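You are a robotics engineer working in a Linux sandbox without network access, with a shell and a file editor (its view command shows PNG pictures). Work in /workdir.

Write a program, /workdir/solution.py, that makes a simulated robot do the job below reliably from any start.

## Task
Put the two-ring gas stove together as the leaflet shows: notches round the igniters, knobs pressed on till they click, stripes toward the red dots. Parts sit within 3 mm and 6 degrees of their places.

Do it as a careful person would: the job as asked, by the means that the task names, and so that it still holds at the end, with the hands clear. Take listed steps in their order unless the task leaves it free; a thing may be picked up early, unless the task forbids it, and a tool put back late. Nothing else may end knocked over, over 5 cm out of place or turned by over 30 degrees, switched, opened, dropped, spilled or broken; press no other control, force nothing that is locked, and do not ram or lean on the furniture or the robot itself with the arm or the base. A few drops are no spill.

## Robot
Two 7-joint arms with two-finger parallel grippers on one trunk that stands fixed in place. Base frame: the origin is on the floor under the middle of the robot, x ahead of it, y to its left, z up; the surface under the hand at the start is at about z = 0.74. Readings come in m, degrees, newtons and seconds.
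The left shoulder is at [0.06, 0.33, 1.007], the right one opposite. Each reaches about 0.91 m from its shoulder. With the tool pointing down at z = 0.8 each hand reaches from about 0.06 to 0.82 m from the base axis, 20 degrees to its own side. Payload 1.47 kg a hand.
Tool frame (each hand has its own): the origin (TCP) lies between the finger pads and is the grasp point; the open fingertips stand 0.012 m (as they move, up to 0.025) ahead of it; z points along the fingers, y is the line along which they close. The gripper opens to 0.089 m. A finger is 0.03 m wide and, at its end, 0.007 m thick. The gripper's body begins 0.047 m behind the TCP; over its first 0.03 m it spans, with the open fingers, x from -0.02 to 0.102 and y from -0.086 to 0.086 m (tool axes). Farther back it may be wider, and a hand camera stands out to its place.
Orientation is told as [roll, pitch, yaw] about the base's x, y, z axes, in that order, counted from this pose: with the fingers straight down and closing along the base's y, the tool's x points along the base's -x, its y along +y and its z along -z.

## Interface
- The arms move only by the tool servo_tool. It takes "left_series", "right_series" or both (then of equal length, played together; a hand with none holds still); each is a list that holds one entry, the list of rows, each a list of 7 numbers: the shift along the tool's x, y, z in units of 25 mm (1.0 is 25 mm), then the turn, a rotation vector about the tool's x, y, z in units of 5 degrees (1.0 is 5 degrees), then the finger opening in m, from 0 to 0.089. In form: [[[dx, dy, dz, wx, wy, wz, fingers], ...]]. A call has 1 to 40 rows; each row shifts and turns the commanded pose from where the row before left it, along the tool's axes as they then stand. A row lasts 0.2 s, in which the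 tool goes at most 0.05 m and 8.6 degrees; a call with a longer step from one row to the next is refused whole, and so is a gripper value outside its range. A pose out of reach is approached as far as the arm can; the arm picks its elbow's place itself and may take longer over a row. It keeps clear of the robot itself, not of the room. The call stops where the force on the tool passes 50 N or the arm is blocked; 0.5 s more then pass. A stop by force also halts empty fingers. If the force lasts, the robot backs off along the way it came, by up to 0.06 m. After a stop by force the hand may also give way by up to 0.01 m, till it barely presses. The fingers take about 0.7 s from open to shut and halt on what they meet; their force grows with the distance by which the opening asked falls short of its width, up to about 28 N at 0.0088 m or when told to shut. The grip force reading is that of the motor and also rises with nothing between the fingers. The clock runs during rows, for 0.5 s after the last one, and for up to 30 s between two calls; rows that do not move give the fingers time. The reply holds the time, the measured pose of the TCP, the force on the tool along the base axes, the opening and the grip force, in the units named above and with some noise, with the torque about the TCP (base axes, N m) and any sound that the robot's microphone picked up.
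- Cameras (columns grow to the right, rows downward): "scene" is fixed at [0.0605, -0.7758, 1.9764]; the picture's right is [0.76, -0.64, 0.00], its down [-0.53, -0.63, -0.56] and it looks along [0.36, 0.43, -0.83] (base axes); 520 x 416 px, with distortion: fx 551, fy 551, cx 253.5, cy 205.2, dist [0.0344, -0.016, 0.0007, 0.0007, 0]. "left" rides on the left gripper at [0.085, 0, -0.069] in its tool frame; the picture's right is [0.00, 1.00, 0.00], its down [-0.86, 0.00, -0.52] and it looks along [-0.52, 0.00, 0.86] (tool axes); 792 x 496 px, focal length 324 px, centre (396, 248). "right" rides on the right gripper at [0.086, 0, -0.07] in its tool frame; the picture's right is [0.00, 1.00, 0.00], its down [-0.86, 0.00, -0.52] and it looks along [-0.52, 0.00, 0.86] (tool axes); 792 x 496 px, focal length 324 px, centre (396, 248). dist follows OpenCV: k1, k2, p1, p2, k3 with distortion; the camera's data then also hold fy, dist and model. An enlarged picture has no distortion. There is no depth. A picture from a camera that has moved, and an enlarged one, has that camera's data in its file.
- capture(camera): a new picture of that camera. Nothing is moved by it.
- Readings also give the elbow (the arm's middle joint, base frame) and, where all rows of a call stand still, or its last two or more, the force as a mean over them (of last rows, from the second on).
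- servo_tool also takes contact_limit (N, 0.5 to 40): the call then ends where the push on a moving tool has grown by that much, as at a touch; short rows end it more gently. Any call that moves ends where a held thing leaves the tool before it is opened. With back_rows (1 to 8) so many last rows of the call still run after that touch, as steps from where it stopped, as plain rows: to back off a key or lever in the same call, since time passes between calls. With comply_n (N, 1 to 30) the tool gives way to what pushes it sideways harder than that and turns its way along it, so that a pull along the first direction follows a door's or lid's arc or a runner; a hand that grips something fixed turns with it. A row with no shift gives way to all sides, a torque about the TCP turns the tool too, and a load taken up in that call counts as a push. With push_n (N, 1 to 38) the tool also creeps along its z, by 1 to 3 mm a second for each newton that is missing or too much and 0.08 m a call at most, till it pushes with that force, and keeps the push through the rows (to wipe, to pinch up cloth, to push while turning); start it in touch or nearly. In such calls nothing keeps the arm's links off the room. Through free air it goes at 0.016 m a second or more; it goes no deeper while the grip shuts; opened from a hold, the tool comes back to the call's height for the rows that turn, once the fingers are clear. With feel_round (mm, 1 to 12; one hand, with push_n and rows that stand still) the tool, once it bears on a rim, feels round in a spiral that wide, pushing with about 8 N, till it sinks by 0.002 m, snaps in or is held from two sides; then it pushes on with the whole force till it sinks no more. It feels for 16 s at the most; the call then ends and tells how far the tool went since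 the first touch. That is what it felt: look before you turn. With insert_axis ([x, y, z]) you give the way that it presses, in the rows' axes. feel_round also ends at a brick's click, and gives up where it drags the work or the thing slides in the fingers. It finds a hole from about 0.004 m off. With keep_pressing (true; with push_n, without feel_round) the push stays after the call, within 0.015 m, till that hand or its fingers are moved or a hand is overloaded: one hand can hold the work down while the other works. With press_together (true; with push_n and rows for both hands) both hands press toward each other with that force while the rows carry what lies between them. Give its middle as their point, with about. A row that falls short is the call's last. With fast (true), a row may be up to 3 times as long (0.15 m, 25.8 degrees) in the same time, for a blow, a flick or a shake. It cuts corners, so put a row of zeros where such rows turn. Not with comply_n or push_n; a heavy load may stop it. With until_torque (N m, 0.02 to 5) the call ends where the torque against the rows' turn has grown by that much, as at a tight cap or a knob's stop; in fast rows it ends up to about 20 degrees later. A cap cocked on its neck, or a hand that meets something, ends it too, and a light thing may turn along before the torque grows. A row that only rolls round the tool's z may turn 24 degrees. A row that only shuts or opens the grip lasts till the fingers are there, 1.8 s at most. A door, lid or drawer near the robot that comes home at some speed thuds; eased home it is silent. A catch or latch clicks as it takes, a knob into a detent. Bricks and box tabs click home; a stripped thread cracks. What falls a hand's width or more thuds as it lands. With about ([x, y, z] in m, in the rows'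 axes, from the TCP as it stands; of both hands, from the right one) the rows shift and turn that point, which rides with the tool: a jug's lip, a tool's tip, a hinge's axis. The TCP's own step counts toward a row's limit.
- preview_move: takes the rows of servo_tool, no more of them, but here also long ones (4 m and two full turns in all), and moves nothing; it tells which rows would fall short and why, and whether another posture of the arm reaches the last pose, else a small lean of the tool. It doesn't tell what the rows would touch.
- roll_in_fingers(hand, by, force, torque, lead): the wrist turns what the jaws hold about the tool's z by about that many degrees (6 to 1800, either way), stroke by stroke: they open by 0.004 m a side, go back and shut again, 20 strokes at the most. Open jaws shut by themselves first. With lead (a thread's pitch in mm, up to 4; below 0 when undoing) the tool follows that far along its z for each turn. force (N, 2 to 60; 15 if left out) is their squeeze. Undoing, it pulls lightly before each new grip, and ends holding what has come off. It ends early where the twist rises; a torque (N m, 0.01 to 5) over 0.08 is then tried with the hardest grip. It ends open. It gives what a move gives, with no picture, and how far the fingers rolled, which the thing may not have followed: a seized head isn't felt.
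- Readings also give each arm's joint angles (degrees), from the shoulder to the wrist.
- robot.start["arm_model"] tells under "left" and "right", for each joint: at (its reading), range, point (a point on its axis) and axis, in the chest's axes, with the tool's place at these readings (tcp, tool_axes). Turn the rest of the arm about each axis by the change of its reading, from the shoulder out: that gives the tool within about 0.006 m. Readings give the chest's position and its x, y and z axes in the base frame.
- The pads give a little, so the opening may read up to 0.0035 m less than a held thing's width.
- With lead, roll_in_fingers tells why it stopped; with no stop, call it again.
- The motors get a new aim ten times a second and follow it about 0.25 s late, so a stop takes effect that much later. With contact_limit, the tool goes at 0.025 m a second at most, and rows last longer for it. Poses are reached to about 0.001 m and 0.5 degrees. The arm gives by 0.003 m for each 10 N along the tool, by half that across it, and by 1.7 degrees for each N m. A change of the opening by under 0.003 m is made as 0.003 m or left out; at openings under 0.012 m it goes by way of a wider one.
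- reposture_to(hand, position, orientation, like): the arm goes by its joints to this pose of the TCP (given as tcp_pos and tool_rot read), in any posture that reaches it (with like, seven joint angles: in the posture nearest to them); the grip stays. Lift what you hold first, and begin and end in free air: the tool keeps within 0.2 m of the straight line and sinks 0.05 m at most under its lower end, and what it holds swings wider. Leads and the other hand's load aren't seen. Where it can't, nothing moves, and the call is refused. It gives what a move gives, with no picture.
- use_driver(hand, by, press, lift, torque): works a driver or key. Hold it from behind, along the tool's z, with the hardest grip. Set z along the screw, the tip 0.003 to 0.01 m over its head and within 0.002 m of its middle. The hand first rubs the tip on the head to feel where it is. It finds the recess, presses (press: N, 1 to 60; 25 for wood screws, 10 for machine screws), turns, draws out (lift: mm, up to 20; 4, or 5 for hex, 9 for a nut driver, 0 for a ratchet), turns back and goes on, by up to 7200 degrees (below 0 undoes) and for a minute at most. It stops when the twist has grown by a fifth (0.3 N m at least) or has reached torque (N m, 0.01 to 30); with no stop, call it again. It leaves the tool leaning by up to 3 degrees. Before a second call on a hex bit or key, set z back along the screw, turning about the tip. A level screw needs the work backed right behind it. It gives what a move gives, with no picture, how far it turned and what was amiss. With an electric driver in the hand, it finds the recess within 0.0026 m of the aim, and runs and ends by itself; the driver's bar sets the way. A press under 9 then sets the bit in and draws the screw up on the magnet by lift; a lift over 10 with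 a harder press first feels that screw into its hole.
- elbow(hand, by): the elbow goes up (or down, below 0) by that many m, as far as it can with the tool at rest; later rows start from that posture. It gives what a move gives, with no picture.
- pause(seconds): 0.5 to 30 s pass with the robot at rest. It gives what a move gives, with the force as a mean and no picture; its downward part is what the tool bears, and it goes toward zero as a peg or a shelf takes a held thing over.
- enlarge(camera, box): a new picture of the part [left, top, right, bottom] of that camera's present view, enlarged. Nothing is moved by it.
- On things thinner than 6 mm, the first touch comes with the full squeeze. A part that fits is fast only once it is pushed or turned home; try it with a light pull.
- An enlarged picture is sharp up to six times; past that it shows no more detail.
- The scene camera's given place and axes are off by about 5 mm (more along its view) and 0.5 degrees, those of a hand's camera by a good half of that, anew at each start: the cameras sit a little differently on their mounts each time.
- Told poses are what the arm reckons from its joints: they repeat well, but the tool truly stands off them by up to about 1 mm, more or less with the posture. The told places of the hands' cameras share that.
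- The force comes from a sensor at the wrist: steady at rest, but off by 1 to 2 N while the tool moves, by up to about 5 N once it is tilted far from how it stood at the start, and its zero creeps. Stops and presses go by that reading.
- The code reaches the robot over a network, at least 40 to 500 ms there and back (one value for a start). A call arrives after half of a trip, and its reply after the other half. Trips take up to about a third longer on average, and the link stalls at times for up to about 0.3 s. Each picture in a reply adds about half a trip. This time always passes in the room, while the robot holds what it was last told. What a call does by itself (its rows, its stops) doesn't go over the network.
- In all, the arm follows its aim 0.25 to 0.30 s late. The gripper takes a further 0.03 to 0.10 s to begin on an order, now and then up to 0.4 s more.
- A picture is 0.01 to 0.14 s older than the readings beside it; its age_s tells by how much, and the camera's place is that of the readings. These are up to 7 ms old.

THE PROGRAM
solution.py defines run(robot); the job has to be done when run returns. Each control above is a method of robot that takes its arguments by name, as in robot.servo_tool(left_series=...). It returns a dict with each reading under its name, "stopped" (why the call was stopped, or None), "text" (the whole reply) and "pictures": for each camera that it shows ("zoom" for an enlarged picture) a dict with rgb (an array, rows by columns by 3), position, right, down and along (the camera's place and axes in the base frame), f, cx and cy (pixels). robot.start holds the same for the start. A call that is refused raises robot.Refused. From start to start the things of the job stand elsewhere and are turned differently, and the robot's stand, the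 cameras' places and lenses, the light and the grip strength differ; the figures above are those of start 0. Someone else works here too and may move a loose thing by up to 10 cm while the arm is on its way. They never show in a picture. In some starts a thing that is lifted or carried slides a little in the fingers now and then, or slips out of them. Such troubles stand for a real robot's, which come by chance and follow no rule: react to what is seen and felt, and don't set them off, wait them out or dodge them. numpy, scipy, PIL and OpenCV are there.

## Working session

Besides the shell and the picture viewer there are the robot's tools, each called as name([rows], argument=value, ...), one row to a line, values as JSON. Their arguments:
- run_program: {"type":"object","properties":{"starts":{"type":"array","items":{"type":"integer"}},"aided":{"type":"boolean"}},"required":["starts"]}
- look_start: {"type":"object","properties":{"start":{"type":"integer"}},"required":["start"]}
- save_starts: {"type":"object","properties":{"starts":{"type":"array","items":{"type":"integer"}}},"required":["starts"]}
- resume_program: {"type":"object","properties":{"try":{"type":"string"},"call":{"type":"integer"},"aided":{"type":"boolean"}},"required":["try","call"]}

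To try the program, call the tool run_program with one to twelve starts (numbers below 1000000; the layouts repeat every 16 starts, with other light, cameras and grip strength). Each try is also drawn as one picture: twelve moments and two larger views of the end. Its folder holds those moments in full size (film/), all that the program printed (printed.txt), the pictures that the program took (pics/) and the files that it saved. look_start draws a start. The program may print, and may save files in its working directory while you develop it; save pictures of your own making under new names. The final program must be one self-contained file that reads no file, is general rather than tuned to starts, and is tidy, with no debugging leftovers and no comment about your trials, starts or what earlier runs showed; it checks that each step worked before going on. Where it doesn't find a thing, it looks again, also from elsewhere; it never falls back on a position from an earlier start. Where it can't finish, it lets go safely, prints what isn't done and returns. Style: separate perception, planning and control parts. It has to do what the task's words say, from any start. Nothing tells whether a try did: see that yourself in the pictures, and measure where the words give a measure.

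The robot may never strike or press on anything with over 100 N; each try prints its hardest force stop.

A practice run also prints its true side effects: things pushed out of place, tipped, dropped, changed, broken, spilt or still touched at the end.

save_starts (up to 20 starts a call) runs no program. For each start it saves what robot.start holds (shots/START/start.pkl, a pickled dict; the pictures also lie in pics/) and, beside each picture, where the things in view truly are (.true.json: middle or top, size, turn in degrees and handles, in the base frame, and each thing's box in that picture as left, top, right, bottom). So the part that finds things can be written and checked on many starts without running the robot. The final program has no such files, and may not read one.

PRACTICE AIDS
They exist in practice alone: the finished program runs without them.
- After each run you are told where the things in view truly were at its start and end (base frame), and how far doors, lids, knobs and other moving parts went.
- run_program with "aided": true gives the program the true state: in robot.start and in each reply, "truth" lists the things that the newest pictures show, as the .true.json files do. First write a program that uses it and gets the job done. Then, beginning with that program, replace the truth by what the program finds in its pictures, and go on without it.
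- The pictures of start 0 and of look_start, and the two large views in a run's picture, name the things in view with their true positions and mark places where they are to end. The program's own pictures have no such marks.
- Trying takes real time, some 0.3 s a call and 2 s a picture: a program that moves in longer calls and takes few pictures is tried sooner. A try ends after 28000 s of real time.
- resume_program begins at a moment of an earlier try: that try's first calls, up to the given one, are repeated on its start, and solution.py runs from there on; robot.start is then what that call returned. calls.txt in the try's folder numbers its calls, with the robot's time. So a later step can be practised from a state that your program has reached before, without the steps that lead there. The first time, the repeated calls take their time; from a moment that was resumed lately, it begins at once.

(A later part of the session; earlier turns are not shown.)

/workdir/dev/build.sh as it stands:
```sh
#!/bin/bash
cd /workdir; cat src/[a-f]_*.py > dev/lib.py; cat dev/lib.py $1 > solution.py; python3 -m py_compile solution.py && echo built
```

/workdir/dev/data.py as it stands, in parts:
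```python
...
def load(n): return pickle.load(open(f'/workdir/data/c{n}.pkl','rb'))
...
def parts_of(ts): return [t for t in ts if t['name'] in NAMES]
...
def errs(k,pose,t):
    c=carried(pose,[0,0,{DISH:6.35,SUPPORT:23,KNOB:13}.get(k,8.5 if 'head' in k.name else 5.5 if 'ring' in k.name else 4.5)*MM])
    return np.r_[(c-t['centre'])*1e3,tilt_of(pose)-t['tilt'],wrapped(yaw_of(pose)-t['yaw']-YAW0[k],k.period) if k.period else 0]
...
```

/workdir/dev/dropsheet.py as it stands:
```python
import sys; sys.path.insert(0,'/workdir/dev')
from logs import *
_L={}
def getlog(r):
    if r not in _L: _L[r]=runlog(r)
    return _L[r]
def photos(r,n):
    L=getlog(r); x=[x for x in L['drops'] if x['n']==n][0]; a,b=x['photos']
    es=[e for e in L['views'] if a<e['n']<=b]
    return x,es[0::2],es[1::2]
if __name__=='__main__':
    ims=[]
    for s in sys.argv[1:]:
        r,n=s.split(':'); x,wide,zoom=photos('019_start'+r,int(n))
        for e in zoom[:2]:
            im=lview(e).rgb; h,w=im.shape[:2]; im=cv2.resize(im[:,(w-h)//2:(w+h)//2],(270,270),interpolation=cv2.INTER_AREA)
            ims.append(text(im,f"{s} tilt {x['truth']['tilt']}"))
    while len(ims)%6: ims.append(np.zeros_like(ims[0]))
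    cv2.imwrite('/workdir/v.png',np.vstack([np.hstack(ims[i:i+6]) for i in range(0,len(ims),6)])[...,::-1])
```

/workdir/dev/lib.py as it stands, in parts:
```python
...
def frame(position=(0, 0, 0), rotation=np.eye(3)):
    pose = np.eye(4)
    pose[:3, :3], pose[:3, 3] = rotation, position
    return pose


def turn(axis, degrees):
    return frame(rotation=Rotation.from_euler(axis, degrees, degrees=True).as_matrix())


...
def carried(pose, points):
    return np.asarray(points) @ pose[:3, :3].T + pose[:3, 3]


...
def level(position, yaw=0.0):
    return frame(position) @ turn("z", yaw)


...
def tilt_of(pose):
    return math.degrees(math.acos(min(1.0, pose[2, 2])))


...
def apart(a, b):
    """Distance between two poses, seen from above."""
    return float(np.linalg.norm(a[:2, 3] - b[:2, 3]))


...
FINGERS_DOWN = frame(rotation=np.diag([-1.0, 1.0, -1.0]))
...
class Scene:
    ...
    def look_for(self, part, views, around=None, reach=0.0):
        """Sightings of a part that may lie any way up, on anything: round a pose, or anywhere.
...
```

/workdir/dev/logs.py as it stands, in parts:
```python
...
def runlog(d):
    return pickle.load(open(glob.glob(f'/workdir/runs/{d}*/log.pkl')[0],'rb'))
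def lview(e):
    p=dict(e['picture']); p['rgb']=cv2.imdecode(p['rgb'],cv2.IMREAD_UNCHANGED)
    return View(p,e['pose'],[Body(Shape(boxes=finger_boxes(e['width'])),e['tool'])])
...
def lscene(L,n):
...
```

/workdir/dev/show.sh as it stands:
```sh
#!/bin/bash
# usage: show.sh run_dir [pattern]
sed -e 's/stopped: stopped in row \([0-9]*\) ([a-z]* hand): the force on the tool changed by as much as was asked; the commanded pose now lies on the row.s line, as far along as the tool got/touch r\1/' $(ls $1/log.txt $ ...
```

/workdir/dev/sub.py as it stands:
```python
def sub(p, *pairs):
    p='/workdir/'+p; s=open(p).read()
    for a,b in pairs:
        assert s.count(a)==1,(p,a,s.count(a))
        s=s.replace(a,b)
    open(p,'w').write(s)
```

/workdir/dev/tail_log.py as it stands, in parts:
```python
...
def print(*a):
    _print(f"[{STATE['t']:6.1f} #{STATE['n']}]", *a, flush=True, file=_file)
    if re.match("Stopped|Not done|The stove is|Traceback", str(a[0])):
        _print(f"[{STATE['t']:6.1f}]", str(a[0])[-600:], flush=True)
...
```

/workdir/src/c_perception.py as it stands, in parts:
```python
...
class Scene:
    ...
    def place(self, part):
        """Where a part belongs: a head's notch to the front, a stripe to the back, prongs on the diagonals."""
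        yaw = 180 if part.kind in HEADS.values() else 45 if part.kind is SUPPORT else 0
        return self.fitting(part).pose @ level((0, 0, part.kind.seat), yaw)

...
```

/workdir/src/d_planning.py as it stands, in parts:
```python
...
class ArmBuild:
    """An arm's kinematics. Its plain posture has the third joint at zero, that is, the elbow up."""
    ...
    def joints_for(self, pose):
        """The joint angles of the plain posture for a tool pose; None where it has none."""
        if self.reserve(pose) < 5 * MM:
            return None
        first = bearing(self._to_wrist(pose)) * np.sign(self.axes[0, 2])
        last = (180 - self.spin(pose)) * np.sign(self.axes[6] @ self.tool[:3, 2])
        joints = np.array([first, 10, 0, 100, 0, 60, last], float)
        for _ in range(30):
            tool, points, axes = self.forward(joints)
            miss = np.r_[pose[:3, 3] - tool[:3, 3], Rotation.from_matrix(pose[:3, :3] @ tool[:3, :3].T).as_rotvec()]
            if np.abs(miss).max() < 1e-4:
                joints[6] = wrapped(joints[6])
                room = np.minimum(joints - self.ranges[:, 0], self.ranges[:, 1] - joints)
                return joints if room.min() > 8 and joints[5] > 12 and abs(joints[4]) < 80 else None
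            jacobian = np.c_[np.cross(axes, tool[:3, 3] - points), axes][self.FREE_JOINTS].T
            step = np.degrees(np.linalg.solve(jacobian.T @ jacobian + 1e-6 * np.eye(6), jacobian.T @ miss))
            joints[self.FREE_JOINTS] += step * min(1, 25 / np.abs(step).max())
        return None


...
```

```bash
cd /workdir; cat > dev/t_search.py <<'E'
import sys; sys.path.insert(0,'/workdir/dev')
from dropsheet import *
import lib
def cases():
    for r in ('52','53','54','55','56'):
        L=getlog('020_start'+r)
        for x in L['drops']:
            if 'photos' in x and x['photos'][1]>x['photos'][0]: yield r,x['n']
def setup(r,n):
    L=getlog('020_start'+r); x,w,z=photos('020_start'+r,n); sc=lscene(L,n)
    for p,(pose,done) in zip(sc.parts,x['parts']): p.pose,p.done,p.lost=pose,done,pose is None
    return sc,sc.parts[x['part']],x,[lview(e) for e in w],[lview(e) for e in z]
def one(c):
    cv2.setNumThreads(1)
    sc,part,x,w,z=setup(*c); t=time.time(); T=x['truth']
    def dist(s): return np.linalg.norm(carried(s.pose,part.kind.shape.middle)-T['centre'])
    S=sc.look_for(part,w,x['fell_from'],0.16); t1=time.time()
    k=[i for i,s in enumerate(S) if dist(s)<0.009]
    line=f"{c[0]}:{c[1]:<4} {part.kind.name:18} tilt {T['tilt']:3} away {math.dist(x['fell_from'][:2,3],T['centre'][:2])*1e3:3.0f} | rank {k[0] if k else -1:2} "
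    line+=(f"q {S[k[0]].quality:.2f} t {tilt_of(S[k[0]].pose):3.0f}" if k else " "*12)+f" wrong {[round(s.quality,2) for i,s in enumerate(S) if i not in k][:2]} {t1-t:.0f}s"
    Z=sc.look_for(part,z,level(T['centre']),0.015)
    if Z: line+=f" | zoom q {Z[0].quality:.2f} t {tilt_of(Z[0].pose):3.0f} d {dist(Z[0])*1e3:.1f} {time.time()-t1:.0f}s"+(" <<<<" if abs(tilt_of(Z[0].pose)-T['tilt'])>6 and 'ring' not in part.kind.name or Z[0].quality<0.75 or dist(Z[0])>0.003 else "")
    else: line+=" | zoom none <<<<"
    return line
if __name__=='__main__':
    from multiprocessing import Pool
    cs=list(cases())
    if sys.argv[1:]: cs=[c for c in cs if f'{c[0]}:{c[1]}' in sys.argv[1:] or any(a in setup(*c)[1].kind.name for a in sys.argv[1:])]
    with Pool(2) as p:
        for l in sorted(p.map(one,cs,1),key=lambda l:l[8:27].split()[-1]): print(l)
E
export OMP_NUM_THREADS=1 OPENBLAS_NUM_THREADS=1; time python3 dev/t_search.py
```

```text
52:80   drip dish          tilt   0 away  88 | rank  0 q 0.85 t   0 wrong [0.78, 0.67] 4s | zoom q 0.95 t   0 d 1.3 2s
54:79   drip dish          tilt  21 away  92 | rank  0 q 0.76 t  21 wrong [] 3s | zoom q 0.91 t  21 d 0.8 1s
56:79   drip dish          tilt  10 away  82 | rank  0 q 0.95 t  10 wrong [] 2s | zoom q 1.00 t  10 d 0.9 1s
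52:183  large burner head  tilt  13 away  74 | rank  0 q 1.06 t  11 wrong [1.33, 0.8] 17s | zoom q 1.34 t  12 d 0.4 3s
52:242  small burner head  tilt 180 away  79 | rank  0 q 0.98 t 179 wrong [0.88, 0.75] 15s | zoom q 1.40 t 180 d 0.4 4s
53:283  small burner head  tilt  18 away  74 | rank  0 q 1.01 t  18 wrong [0.67, 0.8] 16s | zoom q 1.30 t  18 d 0.6 3s
54:384  small burner head  tilt 180 away  66 | rank  0 q 0.99 t 179 wrong [0.58, 0.61] 15s | zoom q 1.42 t 180 d 1.4 4s
55:229  large burner head  tilt  15 away  33 | rank  0 q 1.05 t  15 wrong [0.76, 0.95] 14s | zoom q 1.34 t  15 d 1.4 4s
55:287  small burner head  tilt   0 away  44 | rank  0 q 1.00 t   1 wrong [0.92, 0.71] 11s | zoom q 1.33 t   0 d 0.9 3s
56:198  large burner head  tilt  19 away  52 | rank  0 q 1.07 t  19 wrong [1.0, 0.84] 14s | zoom q 1.33 t  19 d 0.6 2s
56:284  small burner head  tilt  26 away  65 | rank  0 q 1.04 t  25 wrong [0.78, 1.47] 13s | zoom q 1.33 t  25 d 0.5 3s
56:322  small burner head  tilt  21 away   6 | rank  0 q 0.91 t  21 wrong [0.73, 0.79] 12s | zoom q 1.28 t  21 d 0.4 2s
52:820  knob               tilt 131 away  54 | rank  0 q 0.98 t 131 wrong [1.08, 1.0] 28s | zoom q 1.50 t 131 d 0.3 4s
52:853  knob               tilt   0 away  77 | rank  0 q 0.99 t   0 wrong [1.21, 0.79] 26s | zoom q 1.43 t   1 d 0.4 2s
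52:885  knob               tilt   0 away  83 | rank  0 q 1.07 t   1 wrong [0.92, 0.78] 26s | zoom q 1.35 t   0 d 0.7 3s
53:759  knob               tilt 131 away  51 | rank  0 q 0.99 t 132 wrong [0.99, 0.68] 27s | zoom q 1.43 t 132 d 0.6 3s
53:792  knob               tilt   0 away  37 | rank  5 q 0.55 t  93 wrong [1.02, 1.17] 24s | zoom q 1.21 t   1 d 0.9 2s
53:826  knob               tilt 131 away 139 | rank  0 q 0.98 t 137 wrong [0.77, 0.9] 26s | zoom q 1.18 t 132 d 1.3 3s
55:905  knob               tilt 180 away 115 | rank  0 q 1.00 t 178 wrong [0.63, 0.68] 21s | zoom q 1.44 t 180 d 1.1 2s
56:999  knob               tilt 131 away 187 | rank  0 q 1.12 t 135 wrong [1.02, 0.65] 19s | zoom q 1.32 t 132 d 1.9 1s
52:451  large burner lid   tilt  13 away  36 | rank  0 q 0.84 t  14 wrong [0.57] 10s | zoom q 1.05 t  13 d 1.2 2s
52:579  small burner lid   tilt  16 away  57 | rank  0 q 0.84 t  16 wrong [0.71, 0.76] 8s | zoom q 1.10 t  16 d 0.5 2s
52:615  small burner lid   tilt  26 away  29 | rank  0 q 0.80 t  26 wrong [0.79, 0.86] 10s | zoom q 1.06 t  26 d 0.2 2s
53:563  large burner lid   tilt   0 away 110 | rank  0 q 1.01 t   0 wrong [0.67, 0.67] 10s | zoom q 1.13 t   0 d 0.9 1s
53:651  small burner lid   tilt 180 away 118 | rank  0 q 0.84 t 177 wrong [0.67, 0.56] 10s | zoom q 0.99 t 175 d 0.8 1s
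55:579  large burner lid   tilt   4 away  51 | rank  0 q 0.80 t   4 wrong [0.64, 0.59] 9s | zoom q 0.92 t   4 d 1.5 1s
55:611  large burner lid   tilt  13 away  22 | rank  0 q 0.82 t  13 wrong [0.66] 8s | zoom q 0.96 t  13 d 2.1 1s
55:657  small burner lid   tilt   0 away  94 | rank  0 q 0.91 t   4 wrong [0.7, 0.6] 8s | zoom q 0.97 t   1 d 0.5 1s
56:576  large burner lid   tilt 160 away 104 | rank -1              wrong [0.62, 0.56] 9s | zoom q 1.03 t 159 d 1.3 1s
56:680  small burner lid   tilt  25 away  63 | rank  0 q 0.89 t  26 wrong [0.93, 0.93] 7s | zoom q 1.13 t  25 d 0.6 1s
52:295  large flame ring   tilt 167 away 156 | rank  0 q 0.90 t  14 wrong [] 7s | zoom q 1.20 t  13 d 0.5 1s
52:328  small flame ring   tilt  26 away  45 | rank  0 q 0.76 t  26 wrong [1.16, 1.09] 5s | zoom q 1.18 t  26 d 0.5 1s
53:387  large flame ring   tilt  17 away  42 | rank  0 q 0.83 t  18 wrong [1.02, 0.99] 5s | zoom q 1.20 t  18 d 0.4 1s
53:450  small flame ring   tilt   5 away  37 | rank  0 q 0.95 t   6 wrong [0.59] 6s | zoom q 1.20 t   5 d 0.3 1s
53:484  small flame ring   tilt   5 away  37 | rank  0 q 0.98 t   5 wrong [0.55] 5s | zoom q 1.18 t   5 d 0.9 1s
54:437  large flame ring   tilt   6 away  40 | rank  0 q 0.85 t   6 wrong [0.76, 0.66] 5s | zoom q 1.18 t   6 d 0.5 1s
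55:394  large flame ring   tilt  20 away  52 | rank  0 q 0.91 t  21 wrong [0.96, 0.9] 5s | zoom q 1.21 t  21 d 0.9 1s
55:470  large flame ring   tilt  23 away  47 | rank  0 q 0.88 t  24 wrong [0.89] 5s | zoom q 1.17 t  23 d 1.1 1s
55:503  small flame ring   tilt  31 away  36 | rank  0 q 0.79 t  31 wrong [0.76] 4s | zoom q 1.18 t  31 d 0.9 1s
56:517  small flame ring   tilt   5 away  39 | rank  0 q 0.96 t   6 wrong [1.2, 1.19] 4s | zoom q 1.23 t   5 d 0.3 1s
52:704  pan support        tilt   6 away 301 | rank -1              wrong [0.97] 6s | zoom none <<<<
55:716  pan support        tilt  30 away 116 | rank  0 q 0.91 t  30 wrong [] 4s | zoom none <<<<
56:713  pan support        tilt   8 away  97 | rank  0 q 1.08 t   8 wrong [] 4s | zoom none <<<<
real	4m52.759s
user	8m47.362s
sys	0m2.175s
```

```bash
cd /workdir; python3 - <<'E'
import sys; sys.path.insert(0,'/workdir/dev')
from sub import sub
sub('dev/t_search.py',
 ("q {S[k[0]].quality:.2f} t","w {S[k[0]].weight:.2f} t"),
 ("[round(s.quality,2) for i,s in enumerate(S) if i not in k][:2]","[(round(s.weight,2),round(s.quality,1),int(tilt_of(s.pose))) for i,s in enumerate(S) if i not in k][:2]"),
 ("level(T['centre']),0.015)","level(T['centre']),0.09)"),
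 ("zoom q {Z[0].quality:.2f} t","zoom q {Z[0].quality:.2f} w {Z[0].weight:.2f} 2nd {Z[1].weight if Z[1:] else 0:.2f} t"))
E
dev/build.sh; export OMP_NUM_THREADS=1 OPENBLAS_NUM_THREADS=1; time python3 dev/t_search.py
```

```text
built
52:80   drip dish          tilt   0 away  88 | rank  0 w 0.98 t   0 wrong [(0.38, 0.8, 32), (0.21, 0.7, 32)] 3s | zoom q 0.95 w 1.27 2nd 0.00 t   0 d 1.3 1s
54:79   drip dish          tilt  21 away  92 | rank  0 w 0.69 t  21 wrong [] 3s | zoom q 0.91 w 1.08 2nd 0.00 t  21 d 0.8 3s
56:79   drip dish          tilt  10 away  82 | rank  0 w 1.29 t  10 wrong [] 3s | zoom q 0.99 w 1.41 2nd 0.00 t  10 d 0.9 2s
52:183  large burner head  tilt  13 away  74 | rank  0 w 1.31 t  11 wrong [(0.61, 1.3, 40), (0.3, 0.8, 132)] 17s | zoom q 1.34 w 1.98 2nd 0.04 t  12 d 0.4 8s
52:242  small burner head  tilt 180 away  79 | rank  0 w 0.49 t 179 wrong [(0.43, 0.9, 36), (0.28, 0.7, 48)] 14s | zoom q 1.40 w 0.91 2nd 0.13 t 180 d 0.4 5s
53:283  small burner head  tilt  18 away  74 | rank  0 w 1.25 t  18 wrong [(0.22, 0.7, 92), (0.16, 0.8, 135)] 17s | zoom q 1.30 w 1.94 2nd 0.23 t  18 d 0.6 6s
54:384  small burner head  tilt 180 away  66 | rank  0 w 0.48 t 179 wrong [(0.12, 0.6, 76), (0.11, 0.6, 78)] 18s | zoom q 1.42 w 0.89 2nd 0.53 t 180 d 1.4 8s
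55:229  large burner head  tilt  15 away  33 | rank  0 w 1.29 t  15 wrong [(0.37, 0.8, 120), (0.37, 1.0, 119)] 18s | zoom q 1.34 w 1.98 2nd 0.00 t  15 d 1.4 6s
55:287  small burner head  tilt   0 away  44 | rank  0 w 1.23 t   1 wrong [(0.41, 0.9, 146), (0.36, 0.7, 93)] 15s | zoom q 1.33 w 2.02 2nd 0.50 t   0 d 0.8 7s
56:198  large burner head  tilt  19 away  52 | rank  0 w 1.38 t  19 wrong [(0.29, 1.0, 44), (0.2, 0.8, 167)] 18s | zoom q 1.33 w 2.00 2nd 0.26 t  19 d 0.6 9s
56:284  small burner head  tilt  26 away  65 | rank  0 w 1.32 t  25 wrong [(0.31, 0.8, 47), (0.26, 1.5, 108)] 16s | zoom q 1.33 w 2.03 2nd 0.25 t  25 d 0.5 8s
56:322  small burner head  tilt  21 away   6 | rank  0 w 0.99 t  21 wrong [(0.28, 0.7, 135), (0.21, 0.8, 165)] 15s | zoom q 1.29 w 1.88 2nd 0.37 t  21 d 0.4 7s
52:820  knob               tilt 131 away  54 | rank  0 w 0.82 t 131 wrong [(0.63, 1.1, 123), (0.58, 1.0, 123)] 25s | zoom q 1.50 w 1.69 2nd 0.17 t 131 d 0.3 7s
52:853  knob               tilt   0 away  77 | rank  0 w 1.02 t   0 wrong [(0.49, 1.2, 148), (0.29, 0.8, 135)] 23s | zoom q 1.43 w 1.96 2nd 0.05 t   1 d 0.4 4s
52:885  knob               tilt   0 away  83 | rank  0 w 1.21 t   1 wrong [(0.53, 0.9, 147), (0.37, 0.8, 123)] 27s | zoom q 1.35 w 1.80 2nd 0.25 t   0 d 0.7 4s
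53:759  knob               tilt 131 away  51 | rank  0 w 0.84 t 132 wrong [(0.63, 1.0, 38), (0.36, 0.7, 59)] 26s | zoom q 1.43 w 1.63 2nd 0.39 t 132 d 0.6 9s
53:792  knob               tilt   0 away  37 | rank  5 w 0.08 t  93 wrong [(0.33, 1.0, 35), (0.3, 1.2, 145)] 25s | zoom q 1.21 w 1.33 2nd 0.41 t   1 d 0.9 4s
53:826  knob               tilt 131 away 139 | rank  0 w 0.48 t 137 wrong [(0.33, 0.8, 35), (0.23, 0.9, 45)] 27s | zoom q 1.18 w 0.68 2nd 0.37 t 132 d 1.3 9s
55:905  knob               tilt 180 away 115 | rank  0 w 0.77 t 178 wrong [(0.25, 0.6, 95), (0.19, 0.7, 85)] 28s | zoom q 1.44 w 1.44 2nd 0.16 t 180 d 1.1 8s
56:999  knob               tilt 131 away 187 | rank  0 w 0.32 t 135 wrong [(0.31, 1.0, 47), (0.14, 0.7, 143)] 24s | zoom q 1.32 w 0.42 2nd 0.08 t 132 d 1.9 4s
52:451  large burner lid   tilt  13 away  36 | rank  0 w 0.39 t  14 wrong [(0.06, 0.6, 38)] 11s | zoom q 1.05 w 0.64 2nd 0.08 t  13 d 1.2 4s
52:579  small burner lid   tilt  16 away  57 | rank  0 w 0.40 t  16 wrong [(0.23, 0.7, 5), (0.17, 0.8, 143)] 8s | zoom q 1.10 w 0.71 2nd 0.00 t  16 d 0.5 3s
52:615  small burner lid   tilt  26 away  29 | rank  0 w 0.36 t  26 wrong [(0.27, 0.8, 143), (0.24, 0.9, 129)] 8s | zoom q 1.06 w 0.67 2nd 0.23 t  26 d 0.2 3s
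53:563  large burner lid   tilt   0 away 110 | rank  0 w 0.60 t   0 wrong [(0.23, 0.7, 125), (0.22, 0.7, 125)] 10s | zoom q 1.13 w 0.74 2nd 0.00 t   0 d 0.9 2s
53:651  small burner lid   tilt 180 away 118 | rank  0 w 0.76 t 177 wrong [(0.16, 0.7, 39), (0.14, 0.6, 131)] 10s | zoom q 1.00 w 1.17 2nd 0.32 t 180 d 0.4 3s
55:579  large burner lid   tilt   4 away  51 | rank  0 w 0.33 t   4 wrong [(0.14, 0.6, 124), (0.1, 0.6, 124)] 11s | zoom q 0.92 w 0.45 2nd 0.23 t   4 d 1.7 3s
55:611  large burner lid   tilt  13 away  22 | rank  0 w 0.37 t  13 wrong [(0.14, 0.7, 126)] 10s | zoom q 0.96 w 0.54 2nd 0.27 t  13 d 2.1 4s
55:657  small burner lid   tilt   0 away  94 | rank  0 w 0.25 t   4 wrong [(0.23, 0.7, 126), (0.11, 0.6, 124)] 11s | zoom q 0.94 w 0.28 2nd 0.28 t 123 d 86.9 4s <<<<
56:576  large burner lid   tilt 160 away 104 | rank -1              wrong [(0.1, 0.6, 130), (0.09, 0.6, 88)] 11s | zoom q 1.05 w 0.29 2nd 0.07 t  18 d 1.6 3s <<<<
56:680  small burner lid   tilt  25 away  63 | rank  0 w 0.47 t  26 wrong [(0.45, 0.9, 106), (0.28, 0.9, 125)] 10s | zoom q 1.13 w 0.75 2nd 0.08 t  25 d 0.6 3s
52:295  large flame ring   tilt 167 away 156 | rank  0 w 0.95 t  14 wrong [] 5s | zoom q 1.20 w 1.64 2nd 0.29 t  13 d 0.5 2s
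52:328  small flame ring   tilt  26 away  45 | rank  0 w 0.59 t  26 wrong [(0.45, 1.2, 102), (0.32, 1.1, 102)] 5s | zoom q 1.18 w 1.54 2nd 0.00 t  26 d 0.5 1s
53:387  large flame ring   tilt  17 away  42 | rank  0 w 0.76 t  18 wrong [(0.57, 1.0, 44), (0.54, 1.0, 44)] 6s | zoom q 1.20 w 1.59 2nd 0.14 t  18 d 0.4 2s
53:450  small flame ring   tilt   5 away  37 | rank  0 w 1.08 t   6 wrong [(0.12, 0.6, 101)] 5s | zoom q 1.20 w 1.65 2nd 0.16 t   5 d 0.3 1s
53:484  small flame ring   tilt   5 away  37 | rank  0 w 1.13 t   5 wrong [(0.09, 0.6, 49)] 6s | zoom q 1.18 w 1.62 2nd 0.10 t   5 d 0.9 1s
54:437  large flame ring   tilt   6 away  40 | rank  0 w 0.82 t   6 wrong [(0.14, 0.8, 46), (0.07, 0.7, 47)] 5s | zoom q 1.18 w 1.62 2nd 0.05 t   6 d 0.5 2s
55:394  large flame ring   tilt  20 away  52 | rank  0 w 0.96 t  21 wrong [(0.23, 1.0, 88), (0.2, 0.9, 48)] 6s | zoom q 1.21 w 1.67 2nd 0.29 t  21 d 0.9 2s
55:470  large flame ring   tilt  23 away  47 | rank  0 w 0.89 t  24 wrong [(0.2, 0.9, 48)] 7s | zoom q 1.17 w 1.60 2nd 0.00 t  23 d 1.1 2s
55:503  small flame ring   tilt  31 away  36 | rank  0 w 0.65 t  31 wrong [(0.23, 0.8, 51)] 5s | zoom q 1.18 w 1.53 2nd 0.02 t  31 d 0.9 1s
56:517  small flame ring   tilt   5 away  39 | rank  0 w 1.09 t   6 wrong [(0.59, 1.2, 71), (0.58, 1.2, 71)] 5s | zoom q 1.23 w 1.73 2nd 0.00 t   5 d 0.3 1s
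52:704  pan support        tilt   6 away 301 | rank -1              wrong [(0.96, 1.0, 7)] 6s | zoom none <<<<
55:716  pan support        tilt  30 away 116 | rank  0 w 0.79 t  30 wrong [] 6s | zoom q 0.85 w 0.67 2nd 0.00 t  30 d 1.5 4s
56:713  pan support        tilt   8 away  97 | rank  0 w 1.17 t   8 wrong [] 5s | zoom q 1.08 w 1.16 2nd 0.00 t   8 d 0.7 3s
real	6m11.109s
user	10m46.472s
sys	0m1.484s
```

```bash
cd /workdir; cat > tmp/q.py <<'E'
import sys; sys.path.insert(0,'/workdir/dev')
from dropsheet import *
tot=0
for r in ['019_start%d'%i for i in range(48,52)]+['020_start%d'%i for i in range(52,57)]:
    L=getlog(r); bad=set()
    for x in L['drops']:
        sc=lscene(L,x['n']); tot+=1
        for i,(p,(pose,done)) in enumerate(zip(sc.parts,x['parts'])):
            if not done or pose is None or i==x['part']: continue
            pl=sc.place(p)
            if apart(pose,pl)>0.004: continue
            ts=[t for t in parts_of(x['all']) if KINDS[t['name']] is p.kind]
            if not ts: continue
            t=min(ts,key=lambda t:math.dist(t['centre'][:2],pl[:2,3])); e=errs(p.kind,pl,t)
            if (np.abs(e[:3]).max()>2.5 or abs(e[3])>2 or abs(e[4])>4) and i not in bad and np.abs(e[:2]).max()<150:
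                bad.add(i); print(r,x['n'],'dropped',sc.parts[x['part']],'->',p,e)
print(tot)
E
python3 tmp/q.py
```

```text
019_start48 606 dropped large burner lid -> large burner head [ -8.91  10.31  -6.88 -17.   -30.95]
019_start48 606 dropped large burner lid -> large flame ring [-10.91  13.31  -5.88 -17.     0.  ]
019_start49 1174 dropped knob of the large burner -> pan support of the large burner [-3.28 -0.58  0.19  0.    1.09]
020_start53 759 dropped knob of the large burner -> pan support of the large burner [-1.93  2.62  0.37  0.    0.06]
152
```

```bash
cd /workdir; cat > tmp/q.py <<'E'
import sys; sys.path.insert(0,'/workdir/dev')
from dropsheet import *
rows={}
for r in ['018_start%d'%i for i in range(40,48)]+['015_start%d'%i for i in range(34,40)]:
    L=runlog(r)
    for e in L['events']:
        if e['ctx'][-1]=='confirms':
            rows.setdefault(('inspect' in e['ctx'],e['kind'].split()[-1]),[]).append([apart(e['start'],e['pose'])*1e3,abs(e['start']-e['pose'])[2,3]*1e3,e['q']])
for k,v in sorted(rows.items()):
    v=np.array(v); print(k,len(v),'xy mean/max',v[:,0].mean().round(2),v[:,0].max().round(2),'z max',v[:,1].max().round(2),'q min',v[:,2].min().round(2))
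E
python3 tmp/q.py; dev/show.sh runs/019_start48 | grep -n -A12 -B25 "#606" | cut -c1-190 | head -70
```

```text
(False, 'dish') 16 xy mean/max 0.74 1.46 z max 1.49 q min 1.0
(False, 'head') 16 xy mean/max 0.71 1.17 z max 0.74 q min 1.19
(False, 'knob') 15 xy mean/max 0.25 0.46 z max 0.47 q min 1.47
(False, 'lid') 16 xy mean/max 0.65 1.31 z max 0.63 q min 1.0
(False, 'ring') 16 xy mean/max 0.58 1.14 z max 0.67 q min 1.17
(False, 'support') 16 xy mean/max 0.63 1.65 z max 0.53 q min 1.02
(True, 'knob') 14 xy mean/max 0.39 0.91 z max 0.26 q min 1.52
(True, 'lid') 14 xy mean/max 0.32 1.04 z max 0.7 q min 1.14
(True, 'support') 14 xy mean/max 0.58 1.72 z max 0.96 q min 1.05
211-[ 856.5 #554]    LANDED {'name': 'large burner lid', 'centre': [0.633, 0.131, 0.8], 'size': [0.055, 0.055, 0.009], 'yaw': -80.0, 'tilt': 0, 'foot_top_z': [0.796, 0.805]}
212-[ 856.5 #554] Trouble with the large burner lid: it slipped out of the fingers.
213-[ 856.5 #554] == large burner lid (try 2)
214-[ 863.8 #560]      remeasure: q 0.00 (0.6439 0.0431 0.7961 yaw 0.0 tilt 0.1) moved [-0.03 -0.03  0.  ] [0.02 0.05 0.  ] err[ 10.87 -87.88   0.62   0.05   0.  ]
215-[ 863.8 #560]      remeasure: q 0.00 (0.6439 0.0431 0.7961 yaw -0.0 tilt 0.1) moved [ 0.01 -0.03  0.  ] [ 0.01  0.   -0.  ] err[ 10.88 -87.9    0.62   0.06   0.  ]
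216-[ 863.8 #560] Trouble with the large burner lid: it isn't where it was.
217-[ 863.8 #560] == large burner lid (try 3)
218-[ 895.3 #586] stove (0.5477 -0.0498 0.7961 yaw 0.1 tilt 0.0) table front 0.397 [-0.61  0.58] walls [np.float64(0.579)]
219-[ 895.3 #586] furnishings ['(0.6100 0.3000 0.7396 yaw -1.0 tilt 0.0)', '(0.6070 -0.3870 0.7396 yaw 0.5 tilt 0.0)', '(0.8170 -0.0150 0.7396 yaw -5.0 tilt 0.0)']
220-[ 895.3 #586]     large burner lid (0.6418 0.0443 0.8032 yaw 0.0 tilt 8.3)
221-[ 895.3 #586]     small burner lid (0.5007 -0.5526 0.7415 yaw -0.0 tilt 2.3)
222-[ 895.3 #586]     pan support of the large burner (0.7487 0.3554 0.7493 yaw 8.7 tilt 0.7)
223-[ 895.3 #586]     pan support of the small burner (0.7207 -0.4336 0.7492 yaw 10.8 tilt 0.5)
224-[ 895.3 #586]     knob of the large burner (0.4458 0.1313 0.7396 yaw 31.1 tilt 3.5)
225-[ 895.3 #586]     knob of the small burner (0.4384 -0.0875 0.7360 yaw -176.8 tilt 0.6)
226-[ 919.9 #591]      remeasure: q 1.26 (0.6453 0.0430 0.8124 yaw 0.1 tilt 2.3) moved [ 4.48 -2.09  8.52] [ 4.72  4.5  -0.  ] err[ 12.09 -88.03  16.85   2.33   0.  ]
227-[ 919.9 #591]      remeasure: q 1.26 (0.6453 0.0429 0.8128 yaw 0.1 tilt 2.4) moved [ 0.04 -0.03  0.45] [ 0.11 -0.03  0.  ] err[ 12.1  -88.07  17.3    2.36   0.  ]
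228-[ 919.9 #591]    grip: left final True cost 0.6 tilt 2 spin 217 open 0.069
229-[ 951.2 #595]      remeasure: q 0.69 (0.6443 0.0446 0.8068 yaw -0.1 tilt 11.8) moved [-1.16  1.61 -5.47] [-11.28  -0.99   0.  ] err[ 11.08 -85.55  11.24  11.81   0.  ]
230-[ 951.2 #595]      remeasure: q 0.87 (0.6441 0.0442 0.8061 yaw -0.3 tilt 11.9) moved [-0.27 -0.21 -0.8 ] [-0.34  1.14 -0.  ] err[ 10.94 -85.89  10.48  11.87   0.  ]
231-[ 951.2 #595]    grip: left final True cost 1.3 tilt 10 spin 181 open 0.069
232-[ 968.8 #599]      remeasure: q 0.88 (0.6434 0.0440 0.8047 yaw -0.4 tilt 11.9) moved [-1.1  -0.19 -2.19] [-0.49  2.43  0.  ] err[ 10.29 -86.13   9.07  11.86   0.  ]
233-[ 968.8 #599]      remeasure: q 0.99 (0.6432 0.0441 0.8044 yaw -0.6 tilt 11.9) moved [-0.12  0.16 -0.27] [-0.02  2.05  0.  ] err[ 10.34 -86.02   8.77  11.89   0.  ]
234-[ 980.3 #602]    grasp: width 0.0532
235-[ 985.6 #604]    DROP large burner lid at step 5/6 (0.6441 0.0433 0.8434 yaw 30.1 tilt 0.0)
236:[ 987.8 #606]    LANDED {'name': 'large burner lid', 'centre': [0.633, 0.131, 0.8], 'size': [0.055, 0.055, 0.009], 'yaw': -80.0, 'tilt': 0, 'foot_top_z': [0.796, 0.805]}
237-[1007.9 #623] Trouble with the large burner lid: it slipped out of the fingers.
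238-[1007.9 #623] == large burner lid (try 4)
239-[1038.1 #648] stove (0.5477 -0.0498 0.7961 yaw 0.1 tilt 0.0) table front 0.394 [-0.61  0.58] walls [np.float64(0.579)]
240-[1038.1 #648] furnishings ['(0.6070 -0.3870 0.7396 yaw 0.5 tilt 0.0)', '(0.6100 0.3000 0.7396 yaw -1.0 tilt 0.0)', '(0.8170 -0.0150 0.7396 yaw -5.0 tilt 0.0)']
241-[1038.1 #648]     large burner lid (0.6327 0.1329 0.7907 yaw 0.0 tilt 6.4)
242-[1038.1 #648]     small burner lid (0.5002 -0.5532 0.7412 yaw 0.0 tilt 4.7)
243-[1038.1 #648]     pan support of the large burner (0.7482 0.3557 0.7490 yaw 8.8 tilt 0.6)
244-[1038.1 #648]     pan support of the small burner (0.7201 -0.4332 0.7506 yaw 10.8 tilt 0.5)
245-[1038.1 #648]     knob of the large burner (0.4464 0.1329 0.7361 yaw 28.2 tilt 7.9)
246-[1038.1 #648]     knob of the small burner (0.4392 -0.0897 0.7336 yaw -179.3 tilt 10.0)
247-[1062.5 #653]      remeasure: q 1.17 (0.6332 0.1312 0.7967 yaw 0.2 tilt 5.9) moved [ 0.47 -1.    6.16] [-1.61  3.68  0.  ] err[ 0.45 -0.21  1.15  5.88  0.  ]
248-[1062.5 #653]      remeasure: q 1.17 (0.6332 0.1312 0.7967 yaw 0.2 tilt 6.0) moved [-0.01  0.    0.08] [ 0.11  0.04 -0.  ] err[ 0.45 -0.22  1.22  5.99  0.  ]
```

```bash
cd /workdir; sed -i 's/abs(joints\[4\]) < 80/abs(joints[4]) < 130/' src/d_planning.py; dev/build.sh; cat > tmp/q.py <<'E'
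import sys; sys.path.insert(0,'/workdir/dev')
from data import *
st=pickle.load(open('shots/0/start.pkl','rb'))
B={s:ArmBuild(st,s) for s in ('left','right')}
print(B['left'].ranges.T, B['left'].hand_length, B['left'].wrist_offset,B['left'].stretch)
for side,b in B.items():
  for z in (0.95,):
    for x in (0.42,0.5):
      for elev in (-30,0,30):
        line=f'{side} x{x} z{z} down{elev:4}: '
        for spin in range(0,360,30):
            # tool z toward the other side, dipping by elev
            T=frame((x,0,z))@turn('x',-b.outward*(90-elev))@turn('z',spin)@FINGERS_DOWN
            j=b.joints_for(T)
            line+=' ......... ' if j is None else f' {j[4]:3.0f}/{j[5]:3.0f}/{j[6]:4.0f}'
        print(line)
print(T[:3,2])
E
python3 tmp/q.py
```

```text
built
[[-175. -116. -175.   -3. -175.  -95. -175.]
 [ 175.  118.  175.  181.  175.  178.  175.]] 0.24678465980150732 0.07600415571963309 0.6408097624095118
left x0.42 z0.95 down -30:  108/117/ 102 108/117/ 132 108/117/ 162 .........  108/117/-138 108/117/-108 108/117/ -78 108/117/ -48 108/117/ -18 108/117/  12 108/117/  42 108/117/  72
left x0.42 z0.95 down   0:  103/ 83/ 117 103/ 83/ 147 .........  103/ 83/-153 103/ 83/-123 103/ 83/ -93 103/ 83/ -63 103/ 83/ -33 103/ 83/  -3 103/ 83/  27 103/ 83/  57 103/ 83/  87
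left x0.42 z0.95 down  30:   83/ 52/ 143 .........   83/ 52/-157  83/ 52/-127  83/ 52/ -97  83/ 52/ -67  83/ 52/ -36  83/ 52/  -6  83/ 52/  24  83/ 52/  54  83/ 52/  84  83/ 52/ 114
left x0.5 z0.95 down -30:  111/115/ 111 111/115/ 141 .........  111/115/-160 111/115/-130 111/115/-100 111/115/ -69 111/115/ -39 111/115/  -9 111/115/  21 111/115/  51 111/115/  81
left x0.5 z0.95 down   0:  100/ 84/ 122 100/ 84/ 152 .........  100/ 84/-148 100/ 84/-118 100/ 84/ -88 100/ 84/ -58 100/ 84/ -28 100/ 84/   2 100/ 84/  32 100/ 84/  62 100/ 84/  92
left x0.5 z0.95 down  30:   79/ 56/ 146 .........   79/ 56/-154  79/ 56/-124  79/ 56/ -94  79/ 56/ -64  79/ 56/ -34  79/ 56/  -4  79/ 56/  26  79/ 56/  56  79/ 56/  86  79/ 56/ 116
right x0.42 z0.95 down -30:  109/117/ 102 109/117/  72 109/117/  42 109/117/  12 109/117/ -18 109/117/ -48 109/117/ -78 109/117/-108 109/117/-138 .........  109/117/ 162 109/117/ 132
right x0.42 z0.95 down   0:  103/ 83/ 117 103/ 83/  87 103/ 83/  57 103/ 83/  27 103/ 83/  -3 103/ 83/ -33 103/ 83/ -63 103/ 83/ -93 103/ 83/-123 103/ 83/-153 .........  103/ 83/ 147
right x0.42 z0.95 down  30:   83/ 52/ 143  83/ 52/ 113  83/ 52/  83  83/ 52/  53  83/ 52/  23  83/ 52/  -7  83/ 52/ -37  83/ 52/ -67  83/ 52/ -97  83/ 52/-127  83/ 52/-157 ......... 
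right x0.5 z0.95 down -30:  111/115/ 111 111/115/  81 111/115/  51 111/115/  21 111/115/  -9 111/115/ -39 111/115/ -69 111/115/ -99 111/115/-129 111/115/-159 .........  111/115/ 141
right x0.5 z0.95 down   0:  100/ 84/ 122 100/ 84/  92 100/ 84/  62 100/ 84/  32 100/ 84/   2 100/ 84/ -28 100/ 84/ -58 100/ 84/ -88 100/ 84/-118 100/ 84/-148 .........  100/ 84/ 152
right x0.5 z0.95 down  30:   79/ 56/ 146  79/ 56/ 116  79/ 56/  86  79/ 56/  56  79/ 56/  26  79/ 56/  -4  79/ 56/ -34  79/ 56/ -64  79/ 56/ -94  79/ 56/-124  79/ 56/-154 ......... 
[ 0.    0.87 -0.5 ]
```

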